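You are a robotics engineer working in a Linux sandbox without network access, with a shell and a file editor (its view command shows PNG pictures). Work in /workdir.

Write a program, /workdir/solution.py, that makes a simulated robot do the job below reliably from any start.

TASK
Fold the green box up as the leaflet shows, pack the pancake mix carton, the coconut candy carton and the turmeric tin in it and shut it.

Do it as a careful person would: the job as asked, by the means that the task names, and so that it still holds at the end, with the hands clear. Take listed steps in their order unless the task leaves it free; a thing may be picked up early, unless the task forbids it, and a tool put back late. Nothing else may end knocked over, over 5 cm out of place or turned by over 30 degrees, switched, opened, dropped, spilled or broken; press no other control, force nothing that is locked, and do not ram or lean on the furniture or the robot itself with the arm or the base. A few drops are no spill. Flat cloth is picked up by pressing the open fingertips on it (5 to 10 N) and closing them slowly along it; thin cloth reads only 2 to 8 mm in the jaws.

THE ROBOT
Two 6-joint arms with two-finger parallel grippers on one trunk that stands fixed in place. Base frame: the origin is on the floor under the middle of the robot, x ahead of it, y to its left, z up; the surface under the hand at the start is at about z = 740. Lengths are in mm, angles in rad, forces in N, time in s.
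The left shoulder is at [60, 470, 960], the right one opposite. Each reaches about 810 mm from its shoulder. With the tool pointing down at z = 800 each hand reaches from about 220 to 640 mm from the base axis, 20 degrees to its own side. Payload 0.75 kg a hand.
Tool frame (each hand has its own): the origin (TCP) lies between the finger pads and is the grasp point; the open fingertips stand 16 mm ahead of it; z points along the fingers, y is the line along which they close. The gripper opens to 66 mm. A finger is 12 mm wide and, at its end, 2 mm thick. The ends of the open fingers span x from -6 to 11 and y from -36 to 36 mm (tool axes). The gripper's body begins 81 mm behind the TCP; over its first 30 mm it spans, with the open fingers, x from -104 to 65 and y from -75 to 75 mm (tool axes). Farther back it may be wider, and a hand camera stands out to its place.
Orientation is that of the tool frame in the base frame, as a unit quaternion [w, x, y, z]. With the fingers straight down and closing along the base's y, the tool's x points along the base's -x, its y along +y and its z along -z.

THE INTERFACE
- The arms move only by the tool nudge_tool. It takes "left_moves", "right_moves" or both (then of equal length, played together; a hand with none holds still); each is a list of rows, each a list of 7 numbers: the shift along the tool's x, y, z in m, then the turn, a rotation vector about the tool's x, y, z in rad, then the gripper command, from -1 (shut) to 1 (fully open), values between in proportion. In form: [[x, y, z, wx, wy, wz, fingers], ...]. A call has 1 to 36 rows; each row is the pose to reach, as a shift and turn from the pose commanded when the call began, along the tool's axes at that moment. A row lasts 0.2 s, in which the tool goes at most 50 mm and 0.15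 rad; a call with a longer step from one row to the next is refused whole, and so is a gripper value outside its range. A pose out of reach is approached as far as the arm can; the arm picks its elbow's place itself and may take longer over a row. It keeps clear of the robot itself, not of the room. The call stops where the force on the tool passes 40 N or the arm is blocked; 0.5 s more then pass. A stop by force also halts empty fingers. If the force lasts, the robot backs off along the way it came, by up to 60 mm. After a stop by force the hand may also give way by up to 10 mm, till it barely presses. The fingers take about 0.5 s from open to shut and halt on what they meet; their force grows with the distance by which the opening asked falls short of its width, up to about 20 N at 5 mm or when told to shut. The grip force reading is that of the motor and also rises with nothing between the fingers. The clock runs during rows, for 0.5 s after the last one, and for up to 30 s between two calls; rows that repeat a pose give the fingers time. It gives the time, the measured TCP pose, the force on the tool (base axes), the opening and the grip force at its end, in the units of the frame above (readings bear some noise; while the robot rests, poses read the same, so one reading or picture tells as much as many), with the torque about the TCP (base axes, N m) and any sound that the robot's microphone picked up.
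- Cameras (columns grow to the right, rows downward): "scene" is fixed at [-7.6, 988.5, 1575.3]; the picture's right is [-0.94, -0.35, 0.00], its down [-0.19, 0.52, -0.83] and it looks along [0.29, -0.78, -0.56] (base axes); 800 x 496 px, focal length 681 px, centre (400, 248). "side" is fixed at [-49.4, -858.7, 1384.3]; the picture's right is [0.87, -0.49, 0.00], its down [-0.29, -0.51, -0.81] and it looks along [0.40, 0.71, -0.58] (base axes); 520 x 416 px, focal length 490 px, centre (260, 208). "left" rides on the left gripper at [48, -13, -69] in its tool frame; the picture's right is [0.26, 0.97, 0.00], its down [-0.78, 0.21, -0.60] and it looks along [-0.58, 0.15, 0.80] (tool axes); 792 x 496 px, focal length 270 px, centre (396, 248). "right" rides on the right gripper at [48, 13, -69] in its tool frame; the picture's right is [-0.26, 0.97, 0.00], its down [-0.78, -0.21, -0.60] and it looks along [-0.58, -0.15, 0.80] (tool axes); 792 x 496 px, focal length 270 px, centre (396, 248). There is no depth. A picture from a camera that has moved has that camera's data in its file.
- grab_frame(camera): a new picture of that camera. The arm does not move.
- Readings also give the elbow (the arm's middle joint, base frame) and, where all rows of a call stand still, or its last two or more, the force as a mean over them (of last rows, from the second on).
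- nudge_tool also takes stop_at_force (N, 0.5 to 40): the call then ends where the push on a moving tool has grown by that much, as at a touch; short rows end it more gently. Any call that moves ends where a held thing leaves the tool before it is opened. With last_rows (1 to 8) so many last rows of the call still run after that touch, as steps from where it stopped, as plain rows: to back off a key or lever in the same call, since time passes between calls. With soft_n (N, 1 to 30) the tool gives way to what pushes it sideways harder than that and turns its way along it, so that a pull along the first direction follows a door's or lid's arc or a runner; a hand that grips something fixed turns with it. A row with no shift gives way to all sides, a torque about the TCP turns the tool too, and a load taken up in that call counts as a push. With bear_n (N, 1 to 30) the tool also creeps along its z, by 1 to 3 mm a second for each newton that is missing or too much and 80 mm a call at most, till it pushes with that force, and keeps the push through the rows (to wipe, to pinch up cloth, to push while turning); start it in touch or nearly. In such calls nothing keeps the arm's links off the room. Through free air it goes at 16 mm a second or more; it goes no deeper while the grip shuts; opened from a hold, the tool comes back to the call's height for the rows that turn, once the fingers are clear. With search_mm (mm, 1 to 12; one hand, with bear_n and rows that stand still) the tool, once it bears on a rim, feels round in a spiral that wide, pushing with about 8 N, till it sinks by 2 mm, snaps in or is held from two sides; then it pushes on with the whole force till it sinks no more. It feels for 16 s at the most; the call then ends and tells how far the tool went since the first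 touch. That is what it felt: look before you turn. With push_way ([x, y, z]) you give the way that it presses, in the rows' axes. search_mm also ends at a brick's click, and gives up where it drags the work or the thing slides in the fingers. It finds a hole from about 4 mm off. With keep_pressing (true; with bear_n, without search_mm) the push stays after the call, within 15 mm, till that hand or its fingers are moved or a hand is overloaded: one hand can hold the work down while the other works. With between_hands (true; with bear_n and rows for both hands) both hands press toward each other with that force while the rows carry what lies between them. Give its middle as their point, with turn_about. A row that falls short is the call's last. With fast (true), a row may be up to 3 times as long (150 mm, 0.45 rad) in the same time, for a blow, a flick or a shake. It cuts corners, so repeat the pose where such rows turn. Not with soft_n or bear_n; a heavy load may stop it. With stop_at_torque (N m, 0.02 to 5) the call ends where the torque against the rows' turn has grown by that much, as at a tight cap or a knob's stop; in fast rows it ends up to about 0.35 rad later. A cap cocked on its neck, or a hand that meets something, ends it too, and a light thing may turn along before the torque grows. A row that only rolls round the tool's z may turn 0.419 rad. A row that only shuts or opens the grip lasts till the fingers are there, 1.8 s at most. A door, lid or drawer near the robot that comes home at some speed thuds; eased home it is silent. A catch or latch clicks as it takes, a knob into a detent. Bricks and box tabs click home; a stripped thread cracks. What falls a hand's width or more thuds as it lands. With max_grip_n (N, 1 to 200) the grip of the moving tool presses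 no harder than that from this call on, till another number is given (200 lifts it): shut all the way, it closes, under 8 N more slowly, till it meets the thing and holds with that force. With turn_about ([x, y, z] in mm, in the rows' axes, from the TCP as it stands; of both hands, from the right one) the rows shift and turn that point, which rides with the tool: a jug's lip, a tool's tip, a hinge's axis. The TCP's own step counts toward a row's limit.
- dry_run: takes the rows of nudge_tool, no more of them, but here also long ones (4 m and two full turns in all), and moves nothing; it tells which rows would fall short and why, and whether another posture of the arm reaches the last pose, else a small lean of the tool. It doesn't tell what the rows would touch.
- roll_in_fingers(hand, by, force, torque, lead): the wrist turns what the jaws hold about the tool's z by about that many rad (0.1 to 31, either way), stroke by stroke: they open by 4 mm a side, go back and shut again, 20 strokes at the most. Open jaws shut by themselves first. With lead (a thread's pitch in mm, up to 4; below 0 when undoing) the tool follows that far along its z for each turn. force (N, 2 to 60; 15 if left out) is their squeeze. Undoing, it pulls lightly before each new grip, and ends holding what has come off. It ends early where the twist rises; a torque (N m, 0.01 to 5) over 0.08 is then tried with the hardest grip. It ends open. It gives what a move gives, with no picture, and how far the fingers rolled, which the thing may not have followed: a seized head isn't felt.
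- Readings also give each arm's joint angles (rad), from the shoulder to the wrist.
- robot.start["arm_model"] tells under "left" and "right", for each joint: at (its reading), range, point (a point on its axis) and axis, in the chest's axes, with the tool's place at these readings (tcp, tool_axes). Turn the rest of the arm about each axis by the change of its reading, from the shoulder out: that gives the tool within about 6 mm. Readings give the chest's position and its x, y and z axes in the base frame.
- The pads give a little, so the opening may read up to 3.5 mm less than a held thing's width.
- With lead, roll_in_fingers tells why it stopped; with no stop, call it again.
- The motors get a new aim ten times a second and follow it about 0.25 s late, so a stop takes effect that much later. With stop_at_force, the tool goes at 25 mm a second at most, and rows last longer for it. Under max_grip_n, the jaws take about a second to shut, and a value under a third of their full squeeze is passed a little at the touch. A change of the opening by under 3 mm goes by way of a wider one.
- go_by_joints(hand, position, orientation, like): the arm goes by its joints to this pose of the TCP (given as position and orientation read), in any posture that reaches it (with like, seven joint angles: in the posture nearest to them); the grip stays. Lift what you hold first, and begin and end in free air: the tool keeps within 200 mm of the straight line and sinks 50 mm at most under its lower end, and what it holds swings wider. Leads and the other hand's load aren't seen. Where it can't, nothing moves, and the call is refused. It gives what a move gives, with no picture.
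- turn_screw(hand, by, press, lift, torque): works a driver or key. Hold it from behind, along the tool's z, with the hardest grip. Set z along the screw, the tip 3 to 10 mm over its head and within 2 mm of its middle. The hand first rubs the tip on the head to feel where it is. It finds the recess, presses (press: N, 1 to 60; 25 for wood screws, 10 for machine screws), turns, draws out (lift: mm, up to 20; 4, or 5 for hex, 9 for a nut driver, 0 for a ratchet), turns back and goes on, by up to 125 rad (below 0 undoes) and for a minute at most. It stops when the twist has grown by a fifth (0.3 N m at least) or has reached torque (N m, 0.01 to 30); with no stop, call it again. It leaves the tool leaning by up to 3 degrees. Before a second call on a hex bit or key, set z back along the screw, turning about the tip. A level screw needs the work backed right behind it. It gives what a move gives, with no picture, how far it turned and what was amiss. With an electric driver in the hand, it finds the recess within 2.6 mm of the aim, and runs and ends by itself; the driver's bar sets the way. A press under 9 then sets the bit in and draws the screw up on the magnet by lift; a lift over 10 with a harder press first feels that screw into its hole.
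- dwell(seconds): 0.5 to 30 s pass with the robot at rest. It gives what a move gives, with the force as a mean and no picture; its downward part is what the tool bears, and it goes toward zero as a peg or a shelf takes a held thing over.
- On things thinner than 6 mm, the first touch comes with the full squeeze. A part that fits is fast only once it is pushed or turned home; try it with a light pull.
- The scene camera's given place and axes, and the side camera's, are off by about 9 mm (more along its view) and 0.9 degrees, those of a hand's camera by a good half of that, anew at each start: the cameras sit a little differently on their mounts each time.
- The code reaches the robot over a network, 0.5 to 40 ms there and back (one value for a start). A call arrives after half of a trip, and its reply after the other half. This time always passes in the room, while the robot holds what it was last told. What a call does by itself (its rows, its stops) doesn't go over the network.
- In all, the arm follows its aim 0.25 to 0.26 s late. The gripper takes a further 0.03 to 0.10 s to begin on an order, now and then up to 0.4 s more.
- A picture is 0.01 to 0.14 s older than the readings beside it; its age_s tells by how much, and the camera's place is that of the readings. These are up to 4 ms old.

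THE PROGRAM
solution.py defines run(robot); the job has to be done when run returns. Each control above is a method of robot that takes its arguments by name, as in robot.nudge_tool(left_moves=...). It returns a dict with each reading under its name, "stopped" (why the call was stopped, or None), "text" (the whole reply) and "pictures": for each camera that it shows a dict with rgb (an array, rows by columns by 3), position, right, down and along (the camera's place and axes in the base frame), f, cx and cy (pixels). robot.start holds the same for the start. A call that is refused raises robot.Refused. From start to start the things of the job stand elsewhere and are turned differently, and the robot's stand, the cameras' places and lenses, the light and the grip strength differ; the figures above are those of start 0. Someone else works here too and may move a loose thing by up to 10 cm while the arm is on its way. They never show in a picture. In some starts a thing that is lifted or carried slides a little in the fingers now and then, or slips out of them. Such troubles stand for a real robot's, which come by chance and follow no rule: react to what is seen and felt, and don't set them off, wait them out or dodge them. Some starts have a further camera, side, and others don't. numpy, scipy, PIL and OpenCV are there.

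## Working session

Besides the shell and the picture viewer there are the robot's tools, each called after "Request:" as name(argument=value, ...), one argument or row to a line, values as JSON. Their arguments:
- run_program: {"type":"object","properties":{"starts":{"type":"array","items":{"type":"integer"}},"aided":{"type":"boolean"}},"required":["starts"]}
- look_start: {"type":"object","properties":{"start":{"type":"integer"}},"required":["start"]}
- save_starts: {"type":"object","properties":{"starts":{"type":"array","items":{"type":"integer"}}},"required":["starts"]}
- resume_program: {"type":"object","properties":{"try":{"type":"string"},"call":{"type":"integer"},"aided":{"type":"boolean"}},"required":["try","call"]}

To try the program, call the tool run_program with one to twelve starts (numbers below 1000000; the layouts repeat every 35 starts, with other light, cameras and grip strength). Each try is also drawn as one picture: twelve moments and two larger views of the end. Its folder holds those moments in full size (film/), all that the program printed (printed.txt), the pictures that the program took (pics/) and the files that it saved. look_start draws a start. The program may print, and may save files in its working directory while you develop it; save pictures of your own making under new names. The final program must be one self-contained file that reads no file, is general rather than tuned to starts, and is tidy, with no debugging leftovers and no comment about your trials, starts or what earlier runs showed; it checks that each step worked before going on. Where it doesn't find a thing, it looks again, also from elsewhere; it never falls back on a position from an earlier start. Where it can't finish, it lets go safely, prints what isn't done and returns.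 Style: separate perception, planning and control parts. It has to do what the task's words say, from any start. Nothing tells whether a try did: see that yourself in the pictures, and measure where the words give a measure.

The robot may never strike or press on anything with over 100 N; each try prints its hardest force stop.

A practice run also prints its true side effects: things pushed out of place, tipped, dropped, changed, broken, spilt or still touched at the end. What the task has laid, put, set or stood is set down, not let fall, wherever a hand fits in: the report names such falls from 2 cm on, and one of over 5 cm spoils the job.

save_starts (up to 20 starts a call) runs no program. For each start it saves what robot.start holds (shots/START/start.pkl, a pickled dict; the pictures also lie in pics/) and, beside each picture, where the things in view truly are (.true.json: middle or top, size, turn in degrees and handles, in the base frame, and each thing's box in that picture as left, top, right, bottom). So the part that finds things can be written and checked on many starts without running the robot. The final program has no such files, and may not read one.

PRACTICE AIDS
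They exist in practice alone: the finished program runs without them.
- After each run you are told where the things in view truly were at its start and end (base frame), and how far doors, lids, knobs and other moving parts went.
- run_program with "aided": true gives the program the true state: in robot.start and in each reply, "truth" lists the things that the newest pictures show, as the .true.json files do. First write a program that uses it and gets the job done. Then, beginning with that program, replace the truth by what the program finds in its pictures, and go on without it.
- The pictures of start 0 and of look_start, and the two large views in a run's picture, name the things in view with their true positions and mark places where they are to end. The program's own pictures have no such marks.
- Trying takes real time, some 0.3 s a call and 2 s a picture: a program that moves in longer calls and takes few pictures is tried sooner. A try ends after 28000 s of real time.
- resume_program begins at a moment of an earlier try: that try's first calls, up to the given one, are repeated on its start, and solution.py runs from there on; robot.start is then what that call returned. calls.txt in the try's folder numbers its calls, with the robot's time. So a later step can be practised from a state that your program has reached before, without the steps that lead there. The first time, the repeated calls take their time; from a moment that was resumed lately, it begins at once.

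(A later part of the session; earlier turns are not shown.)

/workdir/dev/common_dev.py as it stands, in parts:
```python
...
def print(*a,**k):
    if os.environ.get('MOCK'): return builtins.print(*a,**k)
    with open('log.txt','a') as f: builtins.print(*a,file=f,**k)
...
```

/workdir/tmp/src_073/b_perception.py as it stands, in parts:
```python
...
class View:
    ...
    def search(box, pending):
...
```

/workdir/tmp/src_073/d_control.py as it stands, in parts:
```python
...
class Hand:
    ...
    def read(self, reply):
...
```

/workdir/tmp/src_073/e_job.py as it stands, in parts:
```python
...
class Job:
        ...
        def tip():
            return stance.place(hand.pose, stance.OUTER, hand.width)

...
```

```bash
cd /workdir; cat > tools/t45.py <<'E'
import glob,re,sys
for f in sorted(glob.glob('runs/0[5-7]*_start*/log.txt')):
    if int(f[5:8])<int(sys.argv[1]): continue
    L=open(f).read().split('\n'); cur=None
    for i,l in enumerate(L):
        if l.startswith('== ') : cur=l[:32]; overs=[]; ears=''; last=None
        if cur and 'side' in cur:
            if l.startswith('  back '): ears=re.sub(r' tip.*','',l[7:])
            if l.startswith('over'): overs.append(0)
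            if l.startswith('down'): overs[-1]=re.search(r'ang (\S+)',l)[1]
            if l.startswith('held'):
                m=re.search(r'tip \[(.*?)\].*F \[(.*?)\] ang (\S+)',l)
                d=re.search(r'ang (\S+)',L[i+1])
                see=[x for x in L[i+1:i+6] if 'SEE' in x]
                print(f[5:-8],cur[3:],'|',ears,'|',overs,'tip',m[1],'F',m[2],'held',m[3],'rest',d and d[1],see and re.sub(r'.*\] \S+ ','',see[0])[:60])
E
python3 tools/t45.py 66 | cut -c1-230
```

```text
066_start12 far side right -76 30 1 pin [ | [375.  18.] 167 top=1 fs=85 fbe=-12 | [0] tip -28.8  19.1 F  6. 27. held 149.5 rest 89.3 []
066_start12 near side left -76 30 1 pin [ | [392.  16.] 168 ns=83 nfe=-7 fs=89 ffe=-20 fbe=-16 | [0] tip -32.7  17.4 F 13. 17. held 153.9 rest 90.8 []
066_start13 far side right -76 30 1 pin [ | [384.  14.] 168 front=1 fs=86 fbe=-12 | [0] tip -33.5  18.7 F  3. 26. held 154.6 rest 92.4 []
066_start13 near side left -76 30 1 pin [ | [394.  14.] 169 ns=90 nfe=-5 fs=92 ffe=-32 fbe=-26 | [0] tip -39.3  18.5 F 11. 16. held 154.9 rest 91.9 []
066_start25 far side right -76 30 1 pin [ | [377.  14.] 165 front=1 fs=86 fbe=-5 | [0] tip -34.1  18.4 F  2. 23. held 154.6 rest 92.2 []
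066_start25 near side left -76 30 1 pin [ | [414.   5.] 170 ns=86 nfe=-4 fs=92 ffe=-31 fbe=-13 | [0] tip -32.3  17.3 F 13. 16. held 154.0 rest 90.9 []
066_start3 far side right -76 30 1 pin [ | [384.  19.] 168 front=1 fs=88 fbe=-6 | [0] tip -32.6  18.3 F  4. 22. held 154.0 rest 91.9 []
066_start3 near side left -76 30 1 pin [ | [389.  18.] 168 ns=82 nfe=-8 fs=92 ffe=-30 fbe=-21 | [0] tip -31.6  16.8 F 11. 14. held 153.8 rest 90.7 []
067_start11 far side right -76 30 1 pin [ | [379.  25.] 160 front=1 fs=86 fbe=-10 | [0] tip -20.4  25.5 F 10. 27. held 134.3 rest 79.5 fs 80:+13 ~ffe -1:-20 ~fbe -10:-11
067_start11 far side right -76 30 1 pin [ | [379.  25.] 160 fs=91 ffe=-1 fbe=-10 | [0] tip -31.3  18.5 F  2. 23. held 153.9 rest 91.7 fs 92:+0
067_start13 far side right -76 30 1 pin [ | [370.  28.] 165 ns=1 fs=85 fbe=-16 | [0] tip -22.9  27.5 F  9. 25. held 133.2 rest 77.9 fs 78:+5 ~ffe -1:-20
067_start13 near side left -76 30 1 pin [ | [393.  14.] 172 ns=38 nfe=34 fs=78 ffe=-1 fbe=-16 | [0] tip -35.4  16.4 F 1. 1. held 38.2 rest 38.2 ns 38:+34 ~nfe 34:-55 ~nbe 0:-21 ~ffe -1:-20
067_start13 near side left -76 30 1 pin [ | [392.  16.] 171 ns=87 nfe=-5 fs=77 ffe=-1 fbe=-16 | [0] tip -35.8  18.1 F 10. 14. held 153.9 rest 91.3 ns 91:+3 ~ffe -1:-20
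067_start16 far side right -76 30 1 pin [ | [387.  16.] 160 front=1 fs=83 fbe=-22 | [0] tip -32.   18.4 F  4. 24. held 155.1 rest 92.6 fs 93:+2 ~ffe -33:+12
067_start16 near side left -76 30 1 pin [ | [411.  11.] 169 ns=90 nfe=-5 fs=92 ffe=-33 fbe=-28 | [0] tip -37.3  18.7 F 13. 17. held 155.2 rest 92.2 ns 92:+2 ~nbe -32:+12 ~ffe -33:+12
067_start20 far side right -76 30 1 pin [ | [387.  17.] 158 front=1 fs=84 fbe=-16 | [0] tip -30.7  18.2 F  5. 24. held 154.6 rest 92.3 fs 92:-1 ~ffe -32:+11
067_start20 near side left -76 30 1 pin [ | [407.  13.] 166 ns=82 nfe=-10 fs=92 ffe=-32 fbe=-27 | [0] tip -30.6  17.8 F 11. 14. held 153.6 rest 90.6 ns 91:+1 ~ffe -32:+11
067_start25 far side right -76 30 1 pin [ | [381.  12.] 164 front=1 fs=84 fbe=-14 | [0] tip -33.6  18.1 F  2. 22. held 154.4 rest 91.8 fs 92:+2 ~ffe -31:+10
067_start25 near side left -76 30 1 pin [ | [404.  14.] 170 ns=88 nfe=-9 fs=91 ffe=-31 fbe=-24 | [0] tip -32.6  16.8 F 13. 14. held 154.1 rest 90.9 ns 91:+3 ~ffe -31:+10
067_start3 far side right -76 30 1 pin [ | [385.  20.] 165 front=1 ns=1 fs=87 fbe=-6 fw=1 | [0] tip -33.  18. F  6. 21. held 153.5 rest 91.3 fs 91:+2
067_start3 near side left -76 30 1 pin [ | [404.  13.] 169 ns=84 nfe=-10 fs=91 ffe=-29 fbe=-23 fw=1 | [0] tip -31.   16.9 F  9. 11. held 152.8 rest 90.0 ns 90:+3
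067_start5 far side right -76 30 1 pin [ | [368.  17.] 166 front=1 fs=85 fbe=-8 | [0] tip -32.1  17.3 F  4. 18. held 153.3 rest 91.0 fs 91:+1
067_start5 near side left -76 30 1 pin [ | [385.  14.] 168 ns=85 nfe=-8 fs=91 ffe=-28 fbe=-23 | [0] tip -35.5  18.3 F 12. 16. held 154.2 rest 91.0 ns 91:+1 ~nbe -30:+9
067_start7 far side right -76 30 1 pin [ | [373.  14.] 168 front=1 fs=87 fbe=18 | [0] tip -28.3  19.7 F  6. 27. held 144.1 rest 85.8 fs 86:+11 ~ffe -9:-12 ~fbe -11:-10
067_start9 far side right -76 30 1 pin [ | [371.  17.] 161 front=1 fs=85 fbe=-10 | [0] tip -30.3  19.9 F  4. 28. held 154.2 rest 92.2 fs 92:+3 ~ffe -31:+10
067_start9 near side left -76 30 1 pin [ | [404.  11.] 170 ns=84 nfe=-10 fs=92 ffe=-31 fbe=-24 | [0] tip -33.9  17.8 F 11. 15. held 153.8 rest 90.7 ns 91:+2 ~ffe -31:+10
072_start37 far side right -76 30 1 pin [ | [374.  33.] 159 fs=85 fbe=-6 | ['149.6', '149.5'] tip -30.8  21.1 F  8. 27. held 149.5 rest 89.3 fs 89:+5 ~fbe -11:-10
072_start37 near side left -76 30 1 pin [ | [400.  13.] 171 ns=88 nfe=-5 fs=89 ffe=-20 fbe=-11 | ['153.7'] tip -36.3  18.2 F 12. 15. held 153.9 rest 90.8 ns 91:+0 ~fbe -11:-10
072_start41 far side right -76 30 1 pin [ | [400.  14.] 165 fs=85 fbe=-8 | ['153.9'] tip -35.5  18.6 F  7. 18. held 154.1 rest 91.7 fs 92:+3 ~ffe -30:+9
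072_start41 near side left -76 30 1 pin [ | [415.  11.] 169 ns=88 nfe=-5 fs=91 ffe=-30 fbe=-19 | ['155.4'] tip -38.4  18.8 F 18. 22. held 155.4 rest 92.9 ns 93:+0 ~nbe -34:+13 ~ffe -30:+9
072_start44 far side right -76 30 1 pin [ | [369.  22.] 160 front=1 fs=85 fbe=-7 | ['149.3'] tip -34.5  16.9 F  6. 11. held 152.6 rest 90.1 fs 90:+1
072_start44 near side left -76 30 1 pin [ | [391.  13.] 170 ns=44 nfe=9 fs=90 ffe=-24 fbe=-20 | ['43.5'] tip -35.1  16.5 F 2. 1. held 43.5 rest 43.5 ns 44:+29 ~nfe 9:-30 ~nbe 0:-21
072_start44 near side left -76 30 1 pin [ | [390.  13.] 170 ns=43 nfe=10 fs=90 ffe=-24 fbe=-20 | ['43.4'] tip -36.5  15.7 F -0.  1. held 43.4 rest 43.4 ns 43:+30 ~nfe 10:-30 ~nbe 0:-21
072_start44 near side left -76 30 1 pin [ | [390.  13.] 170 ns=43 nfe=10 fs=90 ffe=-24 fbe=-20 | ['43.4'] tip -35.2  17.3 F 1. 1. held 43.4 rest 43.4 ns 43:+29 ~nfe 10:-31 ~nbe 0:-21
072_start46 far side right -76 30 1 pin [ | [400.  11.] 165 fs=83 fbe=-9 | ['153.9'] tip -34.5  18.5 F  5. 19. held 154.0 rest 91.6 fs 92:+2
072_start46 near side left -76 30 1 pin [ | [411.  10.] 170 ns=86 nfe=-5 fs=91 ffe=-30 fbe=-24 | ['155.0'] tip -38.   18.7 F 14. 23. held 155.0 rest 92.7 ns 93:+0 ~nbe -33:+12
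072_start56 far side right -76 30 1 pin [ | [393.   8.] 166 front=1 fs=84 fbe=-6 | ['154.8'] tip -35.8  19.3 F  8. 23. held 154.7 rest 92.6 fs 93:+4 ~ffe -32:+12
072_start56 near side left -76 30 1 pin [ | [402.  13.] 170 ns=84 nfe=-7 fs=92 ffe=-32 fbe=-17 | ['150.7'] tip -33.1  17.2 F 7. 9. held 152.9 rest 89.9 ns 90:+1 ~ffe -32:+11
072_start65 far side right -76 30 1 pin [ | [371.  21.] 163 front=1 fs=88 fbe=-7 | ['148.5', '149.0', '149.3'] tip -28.4  21.  F 11. 25. held 149.4 rest 89.2 fs 89:+3
072_start65 near side left -76 30 1 pin [ | [395.  12.] 168 ns=89 nfe=-5 fs=89 ffe=-20 fbe=-15 | ['153.7'] tip -38.  18. F 10. 12. held 154.2 rest 91.0 ns 91:+2
072_start67 far side right -76 30 1 pin [ | [364.  11.] 169 front=1 fs=86 fbe=-6 | ['154.5'] tip -35.4  18.6 F 10. 25. held 154.5 rest 92.4 fs 92:+4 ~ffe -32:+11
072_start67 near side left -76 30 1 pin [ | [396.  13.] 170 ns=88 nfe=-6 fs=92 ffe=-32 fbe=-19 | ['153.7'] tip -33.9  18.1 F 10. 15. held 154.1 rest 90.9 ns 91:+0 ~ffe -32:+11
072_start69 far side right -76 30 1 pin [ | [370.  20.] 165 fs=88 fbe=-8 | ['154.8'] tip -35.5  19.3 F  9. 25. held 154.8 rest 92.6 fs 93:+3 ~ffe -33:+12
072_start69 near side left -76 30 1 pin [ | [397.  14.] 169 ns=83 nfe=-6 fs=92 ffe=-32 fbe=-18 | ['153.6'] tip -34.5  16.9 F 12. 15. held 153.9 rest 90.7 ns 91:+0 ~ffe -32:+11
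073_start71 far side right -76 30 1 pin [ | [379.  21.] 166 fs=85 fbe=-10 | ['154.3'] tip -34.5  19.7 F  9. 24. held 154.2 rest 92.2 fs 92:+3
073_start71 near side left -76 30 1 pin [ | [396.  14.] 171 ns=86 nfe=-5 fs=92 ffe=-31 fbe=-23 | ['153.7'] tip -34.4  18.3 F 13. 15. held 153.9 rest 90.8 ns 91:+5 ~nfe -14:-10
073_start72 far side right -76 30 1 pin [ | [369.  31.] 159 fs=86 fbe=-11 | ['146.1', '146.1', '146.4'] tip -31.4  24.1 F  8. 26. held 146.4 rest 87.4 fs 87:+1 ~ffe -13:-11 ~fbe -10:-14
073_start72 near side left -76 30 1 pin [ | [395.  15.] 170 ns=88 nfe=-5 fs=87 ffe=-13 fbe=-10 | ['155.0'] tip -36.8  19.3 F 15. 24. held 155.1 rest 92.8 ns 93:+3 ~ffe -13:-11 ~fbe -10:-14
073_start76 far side right -76 30 1 pin [ | [399.   8.] 165 fs=84 fbe=-7 | ['154.0'] tip -33.   19.2 F  8. 25. held 154.0 rest 92.1 fs 92:+4
073_start76 near side left -76 30 1 pin [ | [415.  11.] 172 ns=86 nfe=-5 fs=92 ffe=-31 fbe=-18 | ['153.3'] tip -34.4  18.2 F 10. 14. held 153.7 rest 90.6 ns 91:+1
073_start79 far side right -76 30 1 pin [ | [369.  20.] 162 front=1 fs=86 fbe=-8 | ['154.0'] tip -35.1  19.  F  8. 25. held 154.0 rest 92.1 fs 92:+4
073_start79 near side left -76 30 1 pin [ | [397.  14.] 172 ns=84 nfe=-7 fs=92 ffe=-31 fbe=-19 | ['154.3'] tip -34.9  17.8 F 16. 18. held 154.5 rest 91.7 ns 92:+4
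073_start80 far side right -76 30 1 pin [ | [373.  20.] 164 fs=85 fbe=-12 | ['134.2', '134.5', '134.6'] tip -24.  27. F 13. 25. held 134.6 rest 80.2 fs 80:+3 ~ffe -1:-23 ~fbe -12:-12
073_start80 near side left -76 30 1 pin [ | [398.  12.] 165 ns=83 nfe=-7 fs=79 ffe=-1 fbe=-12 | ['152.6'] tip -32.1  18.2 F  9. 13. held 153.1 rest 90.3 ns 90:-0 ~ffe -1:-23 ~fbe -12:-12
073_start85 far side right -76 30 1 pin [ | [384.   8.] 165 front=1 fs=84 fbe=-8 | ['154.4'] tip -36.   18.8 F  9. 23. held 154.3 rest 92.3 fs 92:+6
073_start85 near side left -76 30 1 pin [ | [398.  15.] 172 ns=89 nfe=-6 fs=92 ffe=-32 fbe=-19 | ['154.6'] tip -37.3  17.9 F 13. 13. held 154.9 rest 91.4 ns 91:-3
073_start90 far side right -76 30 1 pin [ | [380.  20.] 152 fs=83 fbe=-17 | ['136.3', '134.9', '135.8'] tip -22.5  27.  F 14. 24. held 135.8 rest 81.0 fs 81:+17 ~ffe -1:-23
073_start90 near side left -76 30 1 pin [ | [393.  11.] 173 ns=95 nfe=-5 fs=80 ffe=-1 fbe=-16 fw=1 | ['154.8', '92.5'] tip -39.9  16.6 F 2. 1. held 92.4 rest 81.3 ns 81:+4 nfe -15:+0 nbe -32:-2 ~fs 80:+18 ~ffe -1:-23
073_start95 far side right -76 30 1 pin [ | [377.  10.] 162 front=1 fs=87 fbe=-12 | ['154.7'] tip -35.2  20.4 F  9. 27. held 154.7 rest 92.5 fs 92:+2
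073_start95 near side left -76 30 1 pin [ | [412.  10.] 169 ns=84 nfe=-10 fs=92 ffe=-32 fbe=-26 | ['152.1'] tip -31.5  16.1 F 12. 10. held 153.8 rest 90.5 ns 90:+3
```

```bash
cd /workdir; sed -n '/== far side/,/== near side/p' runs/073_start72/log.txt | cut -c1-200 | tail -22; ls runs/073_start80/ | head -20; ls runs/073_start80/pics | head -90 | tr '\n' ' '
```

```text
down tip [-30.2  24.3] r,u 38.6 -3.3 F [11. 27.] ang 146.1 [-2.  2.]
over tip [-30.6  31.7] r,u 44.0 -3.3 F [3. 4.] ang 138.2 [-2.  2.]
down tip [-31.7  26.2] r,u 41.0 -3.2 F [ 2. 11.] ang 144.8 [-2.  2.]
down tip [-31.   25.1] r,u 39.7 -3.2 F [ 6. 18.] ang 145.7 [-2.  2.]
down tip [-30.5  24.5] r,u 39.0 -3.4 F [ 7. 23.] ang 146.2 [-2.  2.]
down tip [-30.8  24.3] r,u 39.1 -3.2 F [ 8. 24.] ang 146.3 [-2.  2.]
down tip [-31.9  24.2] r,u 40.0 -2.5 F [ 7. 25.] ang 146.3 [-0.  3.]
down tip [-31.8  24.1] r,u 39.9 -2.5 F [ 7. 26.] ang 146.4 [-0.  3.]
down tip [-31.6  24.2] r,u 39.7 -2.6 F [ 7. 26.] ang 146.4 [-0.  3.]
down tip [-31.6  24.1] r,u 39.6 -2.6 F [ 8. 26.] ang 146.4 [-0.  3.]
held tip [-31.4  24.1] r,u 39.5 -2.7 F [ 8. 26.] ang 146.4 [-1.  4.]
done tip [16.9 78.7] r,u 79.4 -13.4 F [ 1. -3.] ang 87.4 [-1.  4.]
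  misfit 0.010
  SEE k8  [-0.4  2.6] 0.2 fs 87:+1 ~ffe -13:-11 ~fbe -10:-14
STATE t266 [369.  30.] 160 {'fs': 89, 'ffe': -24, 'fbe': -24}
  plan sliding the blank 0.1
  plan sliding the blank 0.1
  misfit 0.004
  SEE k9  [-0.5  1.1] 0.8 ~ffe -13:-11 ~fbe -10:-14
STATE t288 [386.  16.] 169 {'fs': 89, 'ffe': -24, 'fbe': -24}
  plan the near side 13.7
== near side left -76 30 1 pin [-120.    1.    1.] [ 0.1   0.64 -0.77]
calls.txt
film
film.png
job.pkl
k001_spot.pkl
k002_spot.pkl
k003_see.pkl
k003_true.pkl
k004_see.pkl
k004_true.pkl
k005_see.pkl
k005_true.pkl
k006_see.pkl
k006_true.pkl
k007_see.pkl
k007_true.pkl
k008_see.pkl
k008_true.pkl
k009_see.pkl
k009_true.pkl
000_left.json 000_left.png 000_right.json 000_right.png 000_scene.json 000_scene.png 000_side.json 000_side.png 001_left.json 001_left.png 002_right.json 002_right.png 004_left.json 004_left.png 005_right.json 005_right.png 007_left.json 007_left.png 008_right.json 008_right.png 009_scene.json 009_scene.png 010_side.json 010_side.png 012_left.json 012_left.png 013_right.json 013_right.png 016_left.json 016_left.png 017_right.json 017_right.png 020_left.json 020_left.png 021_right.json 021_right.png 023_left.json 023_left.png 024_right.json 024_right.png 028_left.json 028_left.png 029_right.json 029_right.png 032_left.json 032_left.png 033_right.json 033_right.png 036_left.json 036_left.png 037_right.json 037_right.png 039_left.json 039_left.png 040_right.json 040_right.png 047_left.json 047_left.png 075_left.json 075_left.png 089_left.json 089_left.png 090_right.json 090_right.png 091_scene.json 091_scene.png 092_side.json 092_side.png 102_left.json 102_left.png 103_right.json 103_right.png 104_scene.json 104_scene.png 105_side.json 105_side.png 115_left.json 115_left.png 116_right.json 116_right.png 117_scene.json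 117_scene.png 118_side.json 118_side.png 125_right.json 125_right.png 126_scene.json 126_scene.png 127_side.json 127_side.png 
```

```bash
cd /workdir; cat > tools/t46.py <<'E'
import glob,re,sys
for f in sorted(glob.glob('runs/0[5-7]*_start*/log.txt')):
    if int(f[5:8])<int(sys.argv[1]): continue
    L=open(f).read().split('\n')
    for i,l in enumerate(L):
        m=re.match(r'(\w+) (\w+) ear \(.*?\) pushed (\S+) (\S+) \[.*?\] (\S+) ',l)
        if m:
            see=[x for x in L[i+1:i+4] if 'SEE' in x]
            k=m[1][0]+m[2][0]+'e'
            s=see and re.search(r'(?<!~)'+k+r' (\S+)',see[0])
            print(f[5:-8].replace('start',''),k,m[3][:-2],m[4][:-2],'w',m[5],s and s[1],end=' | ')
    print()
E
python3 tools/t46.py 67 | sed 's/| 0[0-9]*_[0-9]* /| /g' | cut -c1-250
```

```text
067_13 nfe 155 91 w 2.4 87:+0 | ffe 156 90 w 2.5 88:+1 | nbe 160 83 w 3.2 90:+1 | fbe 158 88 w 2.6 89:+2 | 
067_16 nfe 154 91 w 2.5 87:+1 | ffe 155 89 w 2.5 88:+1 | nbe 154 90 w 3.2 89:-2 | fbe 153 83 w 4.3 88:-3 | 
067_20 nfe 153 94 w 2.4 87:+1 | ffe 152 87 w 2.4 86:+1 | nbe 154 90 w 2.8 89:-3 | fbe 153 82 w 4.5 88:+1 | 
067_25 nfe 152 90 w 2.5 86:+2 | ffe 154 89 w 2.5 87:+1 | nbe 156 92 w 2.5 89:-2 | fbe 157 84 w 3.1 90:+1 | 
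067_3 nfe 153 92 w 2.3 87:+2 | ffe 152 88 w 2.3 86:+3 | nbe 159 89 w 2.3 90:-4 | fbe 156 85 w 3.4 90:-1 | 
067_5 nfe 154 89 w 2.2 87:+1 | ffe 153 88 w 2.6 87:+5 | nbe 159 92 w 2.6 90:-1 | fbe 155 83 w 3.5 88:-3 | 

067_9 nfe 154 89 w 2.4 87:+1 | ffe 152 87 w 2.4 86:+0 | nbe 157 89 w 2.4 89:-1 | fbe 156 89 w 2.6 89:+4 | 




072_37 nfe 154 90 w 2.4 87:+2 | ffe 153 87 w 2.4 87:+1 | nbe -30 87 w 0.0 -30:-2 | fbe 156 87 w 3.0 90:+2 | nbe -30 86 w 0.9 -30:-3 | nbe -30 86 w 0.6 -30:-3 | 
072_41 nfe 152 88 w 2.3 86:+2 | ffe 154 88 w 2.3 87:+1 | nbe 160 92 w 2.3 90:+2 | fbe 154 83 w 4.3 88:-2 | 

072_46 nfe 153 88 w 2.6 86:+1 | ffe 155 92 w 2.6 87:+2 | nbe 158 92 w 2.6 90:-2 | fbe 154 84 w 3.8 88:-0 | 
072_56 nfe 154 90 w 2.3 87:+1 | ffe 157 90 w 2.5 90:+5 | nbe 155 90 w 2.7 89:-1 | fbe 153 82 w 4.4 88:+1 | 
072_65 nfe 154 88 w 2.2 87:+1 | ffe 156 90 w 2.6 89:-1 | nbe 158 92 w 2.6 90:-2 | fbe 155 84 w 3.7 88:+2 | 
072_67 nfe 153 92 w 2.3 86:-1 | ffe 152 88 w 2.3 86:+3 | nbe 157 89 w 2.3 90:-2 | fbe 155 86 w 3.4 90:-1 | 
072_69 nfe 155 91 w 2.3 88:+1 | ffe 154 89 w 2.3 87:+1 | nbe 153 90 w 3.1 88:-1 | fbe 154 83 w 3.9 88:-0 | 
073_71 nfe 154 91 w 2.3 87:+1 | ffe 153 90 w 2.3 86:+2 | nbe 159 92 w 2.3 90:+1 | fbe 156 86 w 2.9 89:-1 | 
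073_72 nfe 153 90 w 2.5 86:+1 | ffe 154 87 w 2.5 87:+1 | nbe 160 89 w 2.5 90:+1 | fbe 154 90 w 3.2 88:+2 | 
073_76 nfe 153 88 w 2.4 86:+2 | ffe 154 90 w 2.4 87:+2 | nbe 155 92 w 2.6 88:+1 | fbe 153 82 w 4.8 88:-1 | 
073_79 nfe 154 92 w 2.6 87:+1 | ffe 155 88 w 2.2 88:+1 | nbe 159 88 w 2.6 90:-3 | fbe 154 83 w 3.8 89:+1 | 
073_80 nfe 153 90 w 2.4 87:+1 | ffe 155 91 w 2.4 88:+2 | nbe 156 90 w 2.4 89:-1 | fbe 159 88 w 2.4 90:+2 | 
073_85 nfe 153 93 w 2.7 87:+2 | ffe 154 88 w 2.5 87:-40 | ffe 166 81 w 0.0 97:-49 | ffe 158 76 w 0.0 97:-49 | 
073_90 nfe 153 88 w 2.4 87:+1 | ffe 155 86 w 2.9 89:-43 | ffe 162 74 w 0.0 95:-58 | ffe 159 74 w 0.0 95:-58 | 
073_95 nfe 154 91 w 2.3 87:+2 | ffe 155 88 w 2.3 88:+2 | nbe 155 91 w 2.7 88:-2 | fbe 152 82 w 4.6 88:-2 | 
```

```bash
cd /workdir; for s in 80 72 95; do echo "#### $s"; sed -n '/== front/,/STATE/p' runs/073_start$s/log.txt | grep -v misfit | cut -c1-190 | head -34; done
```

```text
#### 80
== front 0 1 pin [ 0. 45.  3.] [ 0.21  0.27 -0.94]
  SEE k32  [-0.   0.7] 0.1 
  caught [396.   8.] 176 ns=87 nfe=87 nbe=89 fs=81 ffe=88 fbe=90 tip [56.5 -1.3] w42 [10. 12.] [-0. -0. 22.]
  tipped [396.   7.] 176 front=15 top=34 inner=16 ns=87 nfe=87 nbe=89 fs=81 ffe=88 fbe=90 tip [31.1 29.4] w28 [ 4. -3.] [-2. -1. 23.]
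  SEE k33  [ 1.2 -0.2] -0.5 top 12:-3
  deep [396.   7.] 175 top=18 inner=6 ns=87 nfe=87 nbe=89 fs=81 ffe=88 fbe=90 tip [47.7  3.1] w30 [7. 4.] [-1. -1. 21.]
  raised [396.   7.] 176 front=28 top=34 inner=14 ns=87 nfe=87 nbe=89 fs=81 ffe=88 fbe=90 tip [18.6 16.2] w7 [ 5. -2.] [-2. -1. 22.]
  SEE k34  [0.4 2.9] -0.5 top 34:+17 ~inner 13:-9
curled tip [17.8 10.2] r,u 20.5 0.4 F [ 6. -1.] ang 28.8 [-5.  1.]
  SEE k35  [0.2 0.7] -0.4 front 23:+2 top 14:-1
inner [84. 43.] w0 F [2. 2.] [24, 16, 4, 87, 80, 87, 88] [396.   7.]
inner [21. 68.] w44 F [4. 2.] [69, 21, 6, 87, 80, 87, 88] [396.   7.]
inner [-4. 70.] w44 F [4. 2.] [89, 21, 6, 87, 80, 90, 90] [396.   7.]
inner [-21.  64.] w42 F [13. 11.] [92, 47, 18, 86, 81, 125, 99] [397.   7.]
inner [-36.  56.] w41 F [ 5. 10.] [91, 42, 53, 86, 82, 114, 97] [397.   6.]
inner [-31.  45.] w32 F [ 5. 10.] [91, 37, 81, 87, 83, 99, 94] [397.   6.]
inner [-22.  40.] w23 F [ 5. 13.] [90, 33, 104, 87, 84, 90, 92] [397.   6.]
inner [-17.  39.] w18 F [ 3. 14.] [89, 37, 112, 87, 85, 90, 90] [397.   6.]
snap 13 8.0 [-3. 11.] [-5. -7.]
pushed [ 0.4 -0.6 18.6] front=90 top=60 inner=120 ns=88 
pushed [ 2.4 -2.8 25.6] front=90 top=61 inner=119 ns=88 
seated front=38 top=38 inner=88 ns=91 n
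stopped: stopped in row 6 (left hand): the force on the tool passed its limit at 46 N (the readings are from after the stop); the commanded pose is now the measured one [array([0.7, 0. , 1. 
Trouble with folding the front wall: stopped in row 6 (left hand): the force on the tool passed its limit at 46 N (the readings are from after the stop); the commanded pose is now the measur
  SEE k36  [-1.3  2. ] 0.4 front 42:-1 top 33:+17 inner 69:-15
STATE t805 [396.  -1.] 175 {'front': 40, 'top': 50, 'inner': 55, 'ns': 90, 'nfe': 88, 'nbe': 88, 'fs': 84, 'ffe': 89, 'fbe': 92}
== front 0 1 pin [-0. 45.  3.] [ 0.21  0.27 -0.94]
inner [10. 63.] w42 F [2. 2.] [47, 32, 69, 90, 80, 87, 87] [389.  13.]
inner [-25.  58.] w42 F [ 3. -2.] [75, 34, 73, 90, 83, 89, 111] [389.  13.]
inner [-39.  51.] w42 F [4. 5.] [90, 33, 72, 90, 91, 90, 126] [389.  13.]
inner [-38.  49.] w38 F [ 8. 16.] [91, 25, 82, 89, 92, 114, 126] [389.  13.]
inner [-37.  48.] w37 F [ 8. 20.] [91, 20, 88, 89, 92, 114, 124] [389.  13.]
inner [-37.  48.] w36 F [ 4. 24.] [91, 17, 91, 89, 92, 113, 124] [389.  13.]
stopped: stopped in row 8 (left hand): the force on the tool passed its limit at 49 N (the readings are from after the stop); the commanded pose is now the measured one [array([0.5, 2. , 1. 
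#### 72
== front 0 1 pin [-0. 45.  3.] [ 0.21  0.27 -0.94]
  SEE k27  [0.4 1.6] 0.1 
  caught [394.  10.] 177 ns=90 nfe=86 nbe=90 fs=88 ffe=87 fbe=88 tip [57.1 -0.8] w45 [10. 13.] [ 2. -2. 20.]
  tipped [394.  10.] 177 front=7 top=41 inner=17 ns=90 nfe=86 nbe=90 fs=88 ffe=87 fbe=88 tip [31.1 41.6] w38 [ 5. -0.] [ 1. -2. 22.]
  SEE k28  [-0.3  1.7] 0.7 top 15:-2
  deep [395.   9.] 177 top=23 inner=8 ns=90 nfe=86 nbe=90 fs=88 ffe=87 fbe=88 tip [44.8  9.9] w26 [9. 4.] [ 1. -3. 23.]
  raised [395.   9.] 177 front=18 top=49 inner=15 ns=90 nfe=86 nbe=90 fs=88 ffe=87 fbe=88 tip [16.7 29.1] w2 [10. -3.] [-0. -4. 23.]
  SEE k29  [1.3 3.1] 0.6 top 49:+4 ~inner 15:-11
curled tip [13.3 32. ] r,u 34.1 6.1 F [8. 0.] ang 57.4 [ 2. -3.]
  SEE k30  [2.4 2.8] 0.6 front 13:+4 top 26:-6
inner [88. 35.] w0 F [3. 1.] [13, 27, 5, 90, 88, 86, 87] [395.   9.]
inner [44. 61.] w36 F [ 4. -1.] [38, 45, 9, 90, 88, 86, 87] [394.   9.]
inner [19. 70.] w44 F [4. 2.] [56, 52, 11, 89, 88, 87, 87] [394.   9.]
inner [-6. 71.] w44 F [3. 5.] [76, 54, 11, 89, 88, 89, 88] [394.   9.]
inner [-27.  60.] w42 F [6. 6.] [90, 68, 14, 89, 88, 90, 90] [394.   9.]
inner [-38.  46.] w41 F [5. 6.] [90, 91, 14, 89, 89, 90, 90] [394.   9.]
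stopped: stopped in row 4 (left hand): the held thing left the tool; the commanded pose is now the measured one [array([ 2.8, -2.4,  4.8]), array([-2.4, -3.2,  7.1])]
inner [-34.  37.] w35 F [4. 4.] [90, 97, 26, 90, 90, 90, 90] [394.   9.]
stopped: stopped in row 3 (left hand): the held thing left the tool; the commanded pose is now the measured one [array([ 0.2, -2.4,  6.1]), array([-2.1, -2.2,  8.5])]
inner [-21.  30.] w21 F [6. 4.] [90, 97, 54, 90, 90, 90, 90] [395.   9.]
inner [-17.  30.] w17 F [3. 9.] [90, 97, 62, 90, 90, 90, 90] [395.   9.]
snap 13 19.4 [-6. 18.] [-5. -6.]
snap 17 15.1 [-3. 18.] [-2. -6.]
snap 21 8.3 [ 1. 19.] [-5. -8.]
pushed [ 0.   1.9 16.7] front=90 top=72 inner=108 ns=90 
HEARD heard: click, click
pushed [ 2.  -1.1 24.4] front=90 top=80 inner=100 ns=90 
pushed [ 4.3 -1.8 26.8] front=90 top=81 inner=100 ns=90 
seated front=90 top=94 inner=85 ns=90 n
  SEE k31  [1.5 2.6] 0.6 front 90:-3
STATE t749 [391.   9.] 178 {'front': 87, 'top': 90, 'inner': 90, 'ns': 96, 'nfe': 87, 'nbe': 91, 'fs': 89, 'ffe': 89, 'fbe': 90}
#### 95
== front 0 1 pin [-0. 45.  3.] [ 0.21  0.27 -0.94]
  SEE k26  [1.4 0.3] 0.9 
  caught [390.   9.] 176 ns=90 nfe=87 nbe=88 fs=89 ffe=88 fbe=88 tip [57.3 -3.5] w45 [12. 16.] [-0. -1. 23.]
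  tipped [390.   9.] 176 front=9 top=41 inner=16 ns=90 nfe=87 nbe=88 fs=89 ffe=88 fbe=88 tip [31.1 36.8] w35 [ 3. -1.] [-1. -1. 23.]
  SEE k27  [ 0.5 -0.3] 0.7 top 15:-3
  deep [390.   9.] 176 top=27 inner=10 ns=90 nfe=87 nbe=88 fs=89 ffe=88 fbe=88 tip [40.5  8. ] w22 [7. 6.] [-1. -2. 23.]
stopped: stopped in row 7 (left hand): the held thing left the tool; the commanded pose is now the measured one [array([ 0.2, -2. ,  1.3]), array([1.2, 0.3, 0.1])]
  raised [390.  11.] 176 front=24 top=43 inner=15 ns=90 nfe=87 nbe=88 fs=89 ffe=87 fbe=88 tip [17.1 21.1] w2 [ 7. -3.] [ 1.  1. 24.]
  SEE k28  [0.5 2.7] 0.5 top 43:+11 ~inner 15:-11
curled tip [17.8 22. ] r,u 27.9 4.5 F [7. 0.] ang 42.0 [-1. -3.]
  SEE k29  [-0.1  0.8] 0.5 front 17:+1 top 20:-2
inner [89. 34.] w0 F [1. 2.] [17, 20, 6, 90, 88, 87, 87] [390.  11.]
inner [48. 61.] w36 F [ 4. -1.] [42, 32, 10, 90, 88, 87, 87] [390.  11.]
inner [20. 69.] w44 F [4. 5.] [61, 38, 12, 90, 88, 88, 87] [390.  11.]
inner [-4. 71.] w45 F [3. 5.] [80, 38, 12, 90, 88, 89, 89] [390.  11.]
inner [-24.  59.] w41 F [5. 5.] [90, 63, 15, 90, 88, 90, 90] [390.  11.]
inner [-35.  47.] w40 F [2. 4.] [90, 88, 15, 90, 89, 90, 90] [390.  11.]
stopped: stopped in row 4 (left hand): the held thing left the tool; the commanded pose is now the measured one [array([ 0.7, -0.3,  0.7]), array([-1.6, -3.7,  7.5])]
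inner [-31.  38.] w32 F [2. 0.] [89, 98, 23, 90, 90, 90, 90] [391.  11.]
stopped: stopped in row 3 (left hand): the held thing left the tool; the commanded pose is now the measured one [array([ 1.7, -5.1,  2.5]), array([-1.9, -2.4,  7.5])]
inner [-15.  32.] w16 F [8. 5.] [90, 96, 63, 90, 90, 90, 90] [391.  10.]
inner [-15.  32.] w16 F [4. 5.] [90, 97, 61, 90, 90, 90, 90] [391.  10.]
snap 13 8.4 [-3. 19.] [-1. -9.]
pushed [-1.7  4.2 25.6] front=90 top=75 inner=105 ns=90 
HEARD heard: click, click
seated front=90 top=93 inner=86 ns=90 n
  SEE k30  [0.1 0.5] 0.2 front 90:-0
STATE t648 [391.  10.] 176 {'front': 89, 'top': 90, 'inner': 90, 'ns': 93, 'nfe': 89, 'nbe': 87, 'fs': 94, 'ffe': 89, 'fbe': 86}
```

```bash
cd /workdir; awk '/plan carrying the pancake/{p=1} p' runs/073_start71/log.txt | grep -v misfit | cut -c1-200 | sed -n '/plan carrying the turm/,$p' | head -60
```

```text
  plan carrying the turmeric tin 4.1
  spot turmeri [-3.  1.] 0.84
turmeri left width 51.7 33.3 [421. -24.]
  lifted 51.7 [ 5.9 -3.  -1.7]
  carried 51.7 [-6.4  2.   0.5]
  carried 51.7 [ 3.4 -4.  -2. ]
  carried 51.7 [-3.6  5.2  0.9]
  spot turmeri [ 9. -7.] 0.45
  SEE k62  [-1. -2.] 0.4 ~flap 58:+24
STATE t1119 [388.  39.] -180 {'front': 90, 'top': 90, 'inner': 90, 'lid': 2, 'flap': 82, 'ns': 96, 'nfe': 87, 'nbe': 91, 'nw': 93, 'fs': 95, 'ffe': 88, 'fbe': 89, 'fw': 103}
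  plan carrying the turmeric tin 2.6
  spot turmeri [-4.  9.] 0.63
turmeri right width 51.2 32.9 [423. -21.]
  lifted 51.2 [ 0.4  1.6 -2.1]
  carried 51.2 [-4.  -5.  -0.2]
  carried 51.0 [-4.8 -5.3 -0.6]
  carried 51.0 [ 4.4  4.8 -2.2]
  spot turmeri [-2. -1.] 0.61
  SEE k65  [-1.5 -1.9] 0.4 ~flap 58:+24 ~fbe 71:+17
STATE t1151 [389.  40.] -180 {'front': 90, 'top': 90, 'inner': 90, 'lid': 2, 'flap': 82, 'ns': 96, 'nfe': 87, 'nbe': 91, 'nw': 93, 'fs': 95, 'ffe': 88, 'fbe': 89, 'fw': 103}
  plan raising the lid 3.9
  plan raising the lid 0.0
  plan holding the box 0.8
  SEE k66  [-1.2  1.3] 0.3 lid 6:-1 ~flap 58:+24 ~fbe 71:+17
pinched w1.9 [0, 6, 75, 94, 99] [388.  38.] -180 {'left': [[-122.0, 25.0], [-122.0, 25.0]], 'right': [[238.0, 27.0], [237.0, 27.0]]} [[2.0, 17.0], [3.0, 2.0]]
lifted w1.9 [14, 70, 49, 94, 99] [389.  34.] -180 {'left': [[-125.0, 32.0], [-125.0, 32.0]], 'right': [[44.0, 227.0], [43.0, 226.0]]} [[-2.0, 22.0], [6.0, -8.0]]
  SEE k67  [-2.8 -3.5] 0.5 back 0:+3 ~fbe 75:+14
rest [0, 21, 59, 94, 99] [387.  36.] 179 {'left': [[-123.0, 25.0], [-123.0, 25.0]], 'right': [[170.0, 226.0], [133.0, 210.0]]} [[1.0, 16.0], [1.0, -2.0]]
Trouble with shutting the box: the lid did not stay up
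  SEE k68  [-1.4 -0.5] 0.8 back 0:-1 lid 21:+1 ~fbe 75:+14
STATE t1199 [385.  40.] 180 {'front': 90, 'top': 90, 'inner': 90, 'lid': 22, 'flap': 52, 'ns': 96, 'nfe': 87, 'nbe': 91, 'nw': 93, 'fs': 95, 'ffe': 88, 'fbe': 89, 'fw': 103}
  plan raising the lid 1.1
  plan raising the lid 0.0
  plan holding the box 0.4
  SEE k69  [-0.2  1.1] 0.8 lid 21:+1 ~fbe 75:+14
pinched w1.9 [0, 18, 47, 94, 99] [384.  41.] 179 {'left': [[-117.0, 26.0], [-117.0, 26.0]], 'right': [[239.0, 83.0], [241.0, 82.0]]} [[-1.0, 17.0], [5.0, 2.0]]
lifted w1.9 [19, 63, 25, 94, 99] [383.  38.] 179 {'left': [[-119.0, 30.0], [-119.0, 30.0]], 'right': [[55.0, 238.0], [57.0, 239.0]]} [[-1.0, 15.0], [4.0, -7.0]]
  SEE k70 BAD [-1.6 -4.9] 0.6 back 3:+7 ~lid 25:-10 ~fbe 80:+9
rest [3, 25, 42, 94, 99] [383.  39.] 179 {'left': [[-117.0, 26.0], [-117.0, 26.0]], 'right': [[170.0, 229.0], [209.0, 225.0]]} [[1.0, 16.0], [-0.0, -3.0]]
pushed [11, 86, 46, 94, 99] [383.  39.] 179 {'left': [[-118.0, 26.0], [-118.0, 26.0]], 'right': [[35.0, 152.0], [35.0, 152.0]]} [[-1.0, 18.0], [2.0, 2.0]]
  plan tucking the flap in 0.7
backstop [12, 86, 46, 94, 99] [383.  40.] 179 {'left': [[-205.0, 38.0], [-205.0, 38.0]], 'right': [[34.0, 153.0], [34.0, 153.0]]} [[1.0, -2.0], [2.0, 1.0]]
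righting [8, 94, 46, 94, 99] [383.  43.] 179 {'left': [[-195.0, 36.0], [-195.0, 36.0]], 'right': [[37.0, 88.0], [37.0, 88.0]]} [[-3.0, 1.0], [3.0, 6.0]]
righting [6, 87, 46, 94, 99] [383.  43.] 179 {'left': [[-195.0, 36.0], [-195.0, 36.0]], 'right': [[53.0, 50.0], [53.0, 50.0]]} [[-3.0, 2.0], [1.0, 2.0]]
righting [2, 96, 46, 94, 99] [383.  43.] 179 {'left': [[-195.0, 36.0], [-195.0, 36.0]], 'right': [[51.0, 31.0], [51.0, 31.0]]} [[-5.0, 3.0], [6.0, 4.0]]
righting [6, 98, 46, 94, 99] [389.  48.] -179 {'left': [[-194.0, 36.0], [-194.0, 36.0]], 'right': [[48.0, 34.0], [48.0, 34.0]]} [[-13.0, 6.0], [19.0, 6.0]]
righting [24, 112, 46, 122, 143] [392.  50.] -179 {'left': [[-194.0, 35.0], [-194.0, 35.0]], 'right': [[29.0, 43.0], [29.0, 43.0]]} [[-14.0, 6.0], [13.0, 5.0]]
righting [52, 107, 46, 146, 165] [392.  50.] -179 {'left': [[-194.0, 35.0], [-194.0, 35.0]], 'right': [[8.0, 55.0], [8.0, 55.0]]} [[-16.0, 5.0], [14.0, 12.0]]
righting [53, 98, 46, 133, 154] [388.  47.] -180 {'left': [[-194.0, 36.0], [-194.0, 36.0]], 'right': [[8.0, 59.0], [8.0, 59.0]]} [[-7.0, 4.0], [2.0, 0.0]]
righting [53, 86, 46, 120, 138] [387.  46.] -180 {'left': [[-194.0, 35.0], [-194.0, 35.0]], 'right': [[6.0, 69.0], [6.0, 69.0]]} [[-4.0, 2.0], [1.0, -2.0]]
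righting [50, 82, 46, 114, 129] [386.  45.] 179 {'left': [[-194.0, 35.0], [-194.0, 35.0]], 'right': [[-6.0, 88.0], [1.0, 81.0]]} [[-4.0, 2.0], [1.0, -2.0]]
righting [54, 80, 46, 115, 131] [386.  45.] -180 {'left': [[-194.0, 35.0], [-194.0, 35.0]], 'right': [[-22.0, 102.0], [2.0, 77.0]]} [[-6.0, 1.0], [9.0, 5.0]]
righting [54, 88, 46, 123, 142] [386.  45.] 179 {'left': [[-194.0, 35.0], [-194.0, 35.0]], 'right': [[-41.0, 103.0], [3.0, 71.0]]} [[-4.0, 3.0], [6.0, 3.0]]
righting [58, 96, 46, 136, 157] [386.  45.] 179 {'left': [[-193.0, 35.0], [-193.0, 35.0]], 'right': [[-51.0, 91.0], [-3.0, 63.0]]} [[-5.0, 3.0], [8.0, 10.0]]
righting [58, 98, 46, 138, 158] [386.  45.] 179 {'left': [[-193.0, 35.0], [-193.0, 35.0]], 'right': [[-51.0, 90.0], [-3.0, 62.0]]} [[-5.0, 3.0], [6.0, 12.0]]
left [58, 99, 46, 140, 160] [386.  45.] 179 {'left': [[-250.0, 38.0], [-250.0, 38.0]], 'right': [[-52.0, 89.0], [-4.0, 61.0]]} [[1.0, -3.0], [5.0, 11.0]]
  SEE k71 BAD [-1.4  3.8] 0.6 ~back 58:+30 lid 99:-30 flap 46:+26 ~nbe 143:-52 ~nw 140:-47 ~fbe 116:-27 ~fw 160:-57
tuck [56, 101, 46, 140, 160] [386.  46.] 179 {'left': [[-184.0, 131.0], [-136.0, 131.0]], 'right': [[-51.0, 88.0], [-3.0, 61.0]]} [[1.0, 2.0], [3.0, 12.0]]
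tuck [56, 101, 46, 140, 160] [386.  46.] 179 {'left': [[-186.0, 121.0], [-137.0, 126.0]], 'right': [[-51.0, 88.0], [-3.0, 61.0]]} [[3.0, -1.0], [3.0, 11.0]]
tuck [55, 101, 46, 140, 160] [386.  47.] 179 {'left': [[-189.0, 104.0], [-140.0, 117.0]], 'right': [[-50.0, 88.0], [-1.0, 60.0]]} [[2.0, -0.0], [3.0, 9.0]]
```

```bash
cd /workdir; for d in runs/072_start* runs/073_start*; do echo "## $d"; grep -A12 "^turmeri" $d/log.txt | grep -E "^turmeri|spot|SEE" | cut -c1-120 | tail -3; done; cat dev/common_dev.py | head -120
```

```text
## runs/072_start37
## runs/072_start41
turmeri left width 51.8 33.0 [434. -17.]
  spot turmeri [ 3. -4.] 0.62
  SEE k60  [-3.2 -3.9] 0.4 
## runs/072_start44
## runs/072_start46
  SEE k58  [-4.5 -4.5] 0.9 
  SEE k59  [-4.  -3.4] 1.0 
  SEE k60  [-2.7 -3.2] 0.2 
## runs/072_start56
turmeri left width 51.9 20.9 [421. -18.]
  spot turmeri [ 4. -2.] 0.63
  SEE k58  [-1.2 -4.5] 0.4 
## runs/072_start65
turmeri left width 51.8 33.4 [419. -19.]
  spot turmeri [9. 2.] 0.37
  SEE k60  [-1.3 -2.1] 0.3 ~flap 58:+16 ~fw 102:+9
## runs/072_start67
  SEE k60  [-3.4 -6.1] 0.1 
  SEE k61  [-0.5 -6.2] 0.4 
  SEE k62  [-0.2 -6.3] 0.2 
## runs/072_start69
turmeri left width 51.5 31.4 [419. -16.]
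  spot turmeri [3. 3.] 0.59
  SEE k59  [-1.2 -4.6] -0.4 
## runs/073_start71
turmeri right width 51.2 32.9 [423. -21.]
  spot turmeri [-2. -1.] 0.61
  SEE k65  [-1.5 -1.9] 0.4 ~flap 58:+24 ~fbe 71:+17
## runs/073_start72
turmeri left width 51.8 29.3 [418. -22.]
  spot turmeri [0. 3.] 0.68
  SEE k59  [ 2.8 -3.5] -0.4 
## runs/073_start76
turmeri left width 51.6 30.2 [440. -19.]
  spot turmeri [ 2. -3.] 0.66
  SEE k59  [-2.4 -4.9] 0.9 
## runs/073_start79
turmeri left width 51.5 32.8 [420. -19.]
  spot turmeri [5. 5.] 0.68
  SEE k56  [-2. -5.] -0.8 
## runs/073_start80
## runs/073_start85
turmeri left width 51.7 30.1 [320. 400.]
  spot turmeri [-2.  0.] 0.6
  spot coconut [-0.  0.] 1.0
## runs/073_start90
turmeri left width 51.8 22.3 [320. 400.]
  spot turmeri [-1. -1.] 0.66
  SEE k3  [-0.4  0.2] 0.0 
## runs/073_start95
turmeri left width 51.7 33.0 [421. -21.]
  spot turmeri [ 6. -1.] 0.66
  SEE k58  [-0.3 -4.7] 0.3 

import pickle, os
def frame(z, x):
    z=unit(z); x=unit(np.array(x,float)-z*(np.array(x)@z))
    return np.array([x,np.cross(z,x),z]).T
def tips(p,R,lat=0.0):
    return pose(np.asarray(p,float)-R@np.array([5.0,lat,16.0]),R)
DOWN=frame([0,0,-1],[-1,0,0])
def truth_box(reply):
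    T={t['name']:t for t in reply['truth']}; b=T['green box']
    return on_table(*b['centre'][:2],rad(b['yaw']))
def angles(reply):
    return {t['name'][10:]:t['now'] for t in reply.get('truth',[]) if 'now' in t and abs(t['now'])>.5}
def dev_calibrate(H,box):
    views=[]
    c=box.place[:3,3]
    for h,sg in (('left',1),('right',-1)):
        H.move({other(h):[pose([300,-sg*400,980],DOWN)]},step=40)
        for (dx,dy,z,tx,ty,yaw) in [(-30,120,900,0,-.3,0),(-60,60,830,.3,-.5,1.2),(-10,130,820,-.1,-.2,-1.2),(-100,20,850,.5,-.6,0),(0,170,810,.3,0,0.3),(-70,80,880,-.1,-.6,-.7),(-40,100,810,.5,-.7,.8)]:
            R=frame([tx,ty*sg,-1],[-np.cos(yaw),np.sin(yaw)*sg,0])
            T=pose([c[0]+dx,c[1]+(dy if sg>0 else -dy-130),z],R)
            if H[h].calibration.joints(T) is None: print('skip'); continue
            H.move({h:[T,T]},step=40); views.append(H.look(h))
            print(h,'err',np.round(H[h].pose[:3,3]-T[:3,3],1))
    H.move({'right':[pose([300,-400,980],DOWN)]},step=40)
    box,n,doubt=fit_box(views,box,shift=10,reaches=(30,20,12,8,5,3,3),calibrations=[H[h].calibration for h in HANDS])
    print('box',np.round(box.place[:2,3],1),np.degrees(yaw_of(box.place)),n,doubt)
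    for h in HANDS: v=H[h].calibration.values; print(h,np.round(np.degrees(v[:12]),2),np.round(v[12:15],1),np.round(np.degrees(v[15:]),2))
    return box,views
def save_state(H,box,name):
    pickle.dump((H.hand,box),open('/workdir/tmp/state_%s.pkl'%name,'wb')) if False else None
    pickle.dump(dict(hands={h:{k:v for k,v in vars(H[h]).items() if k not in('arm','calibration')}|dict(values=H[h].calibration.values) for h in HANDS},place=box.place,angles=box.angles),open('/workdir/tmp/state_%s.pkl'%name,'wb'))
def load_state(robot,name):
    s0=pickle.load(open('/workdir/shots/0/start.pkl','rb'))
    st=robot.start
    class R0: start=s0
    H=Hands(R0); H.robot=robot
    d=pickle.load(open('/workdir/tmp/state_%s.pkl'%name,'rb'))
    for h in HANDS:
        v=dict(d['hands'][h]); H[h].calibration.values=v.pop('values'); vars(H[h]).update(v)
    return H,Box(d['place'],d['angles'])

def show(H,tag,cam='scene'):
    r=H.robot.grab_frame(camera=cam)
    T={t['name']:t for t in r.get('truth',[])}
    b=T.get('green box',{})
    print(tag,b.get('centre'),b.get('yaw'),b.get('tilt'),angles(r),'| F',H['left'].force,H['right'].force)
def tip_of(H,h,box):
    return np.round(apply(inverse(box.place)@H[h].pose,[5,0,16]),1)
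def bt(box,p,z,x,lat=0.0):
    "tip pose given in box frame"
    return box.place@tips(p,frame(z,x),lat)
def stiffness(H):
    "regress joint torque on lag"
    rows=[]
    for h,told,q,F,M,way in H.log:
        a=H[h].arm; _,_,axes,T=a.links(q)
        rows.append((told-q, -(a.levers(q,T[:3,3])@F/1000+axes@M), a.weight_torques(q)))
    d,t,g=map(np.array,zip(*rows))
    K=[]
    for j in range(6):
        A=np.c_[d[:,j],g[:,j]]; c=np.linalg.lstsq(A,t[:,j],rcond=None)[0]; K.append(c[0])
        print('joint',j,np.round(c,2),'rms',np.round(np.std(t[:,j]-A@c),3),'of',np.round(np.std(t[:,j]),3))
    return np.array(K)
def _key(r): return '/workdir/tmp/st/%.2f_%.1f_%.1f.pkl'%(r['t'],r['left_position'][0],r['right_position'][1])
_send=Hands.send
def _saving_send(self,*a,**k):
    return _save(self,_send(self,*a,**k))
def _save(self,r):
    if os.environ.get('MOCK'): return r
    pickle.dump({h:{k:v for k,v in vars(self[h]).items() if k not in('arm','calibration')}|dict(values=self[h].calibration.values) for h in HANDS}|dict(reply={k:v for k,v in r.items() if k!='pictures'}),open(_key(r),'wb'))
    return r
Hands.send=_saving_send
def resume(robot,fallback='cal12'):
    H,box=load_state(robot,fallback)
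    import glob
    num=lambda f:np.array(os.path.basename(f)[:-4].split('_'),float)
    fs=[f for f in glob.glob('/workdir/tmp/st/*.pkl') if np.all(abs(num(f)-num(_key(robot.start)))<(3,4,4))]
    ds=[pickle.load(open(f,'rb')) for f in sorted(fs,key=os.path.getmtime,reverse=True)]
    far=lambda d:sum(np.abs(np.array(d['reply'][h+'_position'])-robot.start[h+'_position']).max()+.2*abs(d['reply'][h+'_grip_width']-robot.start[h+'_grip_width']) for h in HANDS)+abs(d['reply']['t']-robot.start['t'])
    if not ds: raise SystemExit('RESYNC!! '+_key(robot.start))
    d=min(ds,key=far); print('resumed at',_key(robot.start)[16:],'off %.2f'%far(d))
    for h in HANDS:
        v=dict(d[h]); H[h].calibration.values=v.pop('values'); vars(H[h]).update(v)
    H.reply=robot.start
    return H,None
TN={'near side':'right side','far side':'left side','near wing':'right lid wing','far wing':'left lid wing','flap':'lid flap','inner':'inner wall','top':'wall top','front':'front wall','back':'back wall','lid':'lid',
 'near front ear':'right front ear','far front ear':'left front ear','near back ear':'right back ear','far back ear':'left back ear'}
_known={}
GAUGE=[np.eye(4)]
def true_box(H,look=False):
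    if look: H.robot.grab_frame(camera='scene')
    if 'green box' not in _known: return Box(np.eye(4))
    b=_known['green box']
    return Box(GAUGE[0]@on_table(*b['centre'][:2],rad(b['yaw'])),{n:rad(_known['green box '+t]['now']) for n,t in TN.items() if 'green box '+t in _known})
_count=[0]
def dev_keep(self,tag,views,extra=None):
    if os.environ.get('MOCK'): return
    _count[0]+=1
    pickle.dump(dict(views=[dict(rgb=cv2.imencode('.jpg',v.rgb[:,:,::-1],[1,97,cv2.IMWRITE_JPEG_SAMPLING_FACTOR,cv2.IMWRITE_JPEG_SAMPLING_FACTOR_444])[1],bgr=1,f=v.f,c=v.centre+.5,given=v.given,q=v.q,slack=v.slack,hand=None if v.calibration is None else ('left' if v.calibration.arm.side>0 else 'right'),values=None if v.calibration is None else v.calibration.values) for v in views],extra=extra),open('k%03d_%s.pkl'%(_count[0],tag),'wb'))
Job.keep=dev_keep
_look=Hands.look
class Spy:
    def _t(s,r):
        for t in r.get('truth',[]): _known[t['name']]=t
        return r
    def nudge_tool(s,**k): return s._t(s.robot.nudge_tool(**k))
    def dwell(s,**k): return s._t(s.robot.dwell(**k))
    def __init__(s,robot): s.robot=robot; s.Refused=robot.Refused; s.start=robot.start
    def grab_frame(s,**k):
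        r=s.robot.grab_frame(**k)
        for t in r.get('truth',[]): _known[t['name']]=t
        return r
    def __getattr__(s,n): return getattr(s.robot,n)
_locate=Job.locate
OVERRIDE=[True]
def dev_locate(self,*a,**k):
    loose=dict(self.loose)
    if os.environ.get('MOCK'): self.loose={}; return
    try: _locate(self,*a,**k)
```

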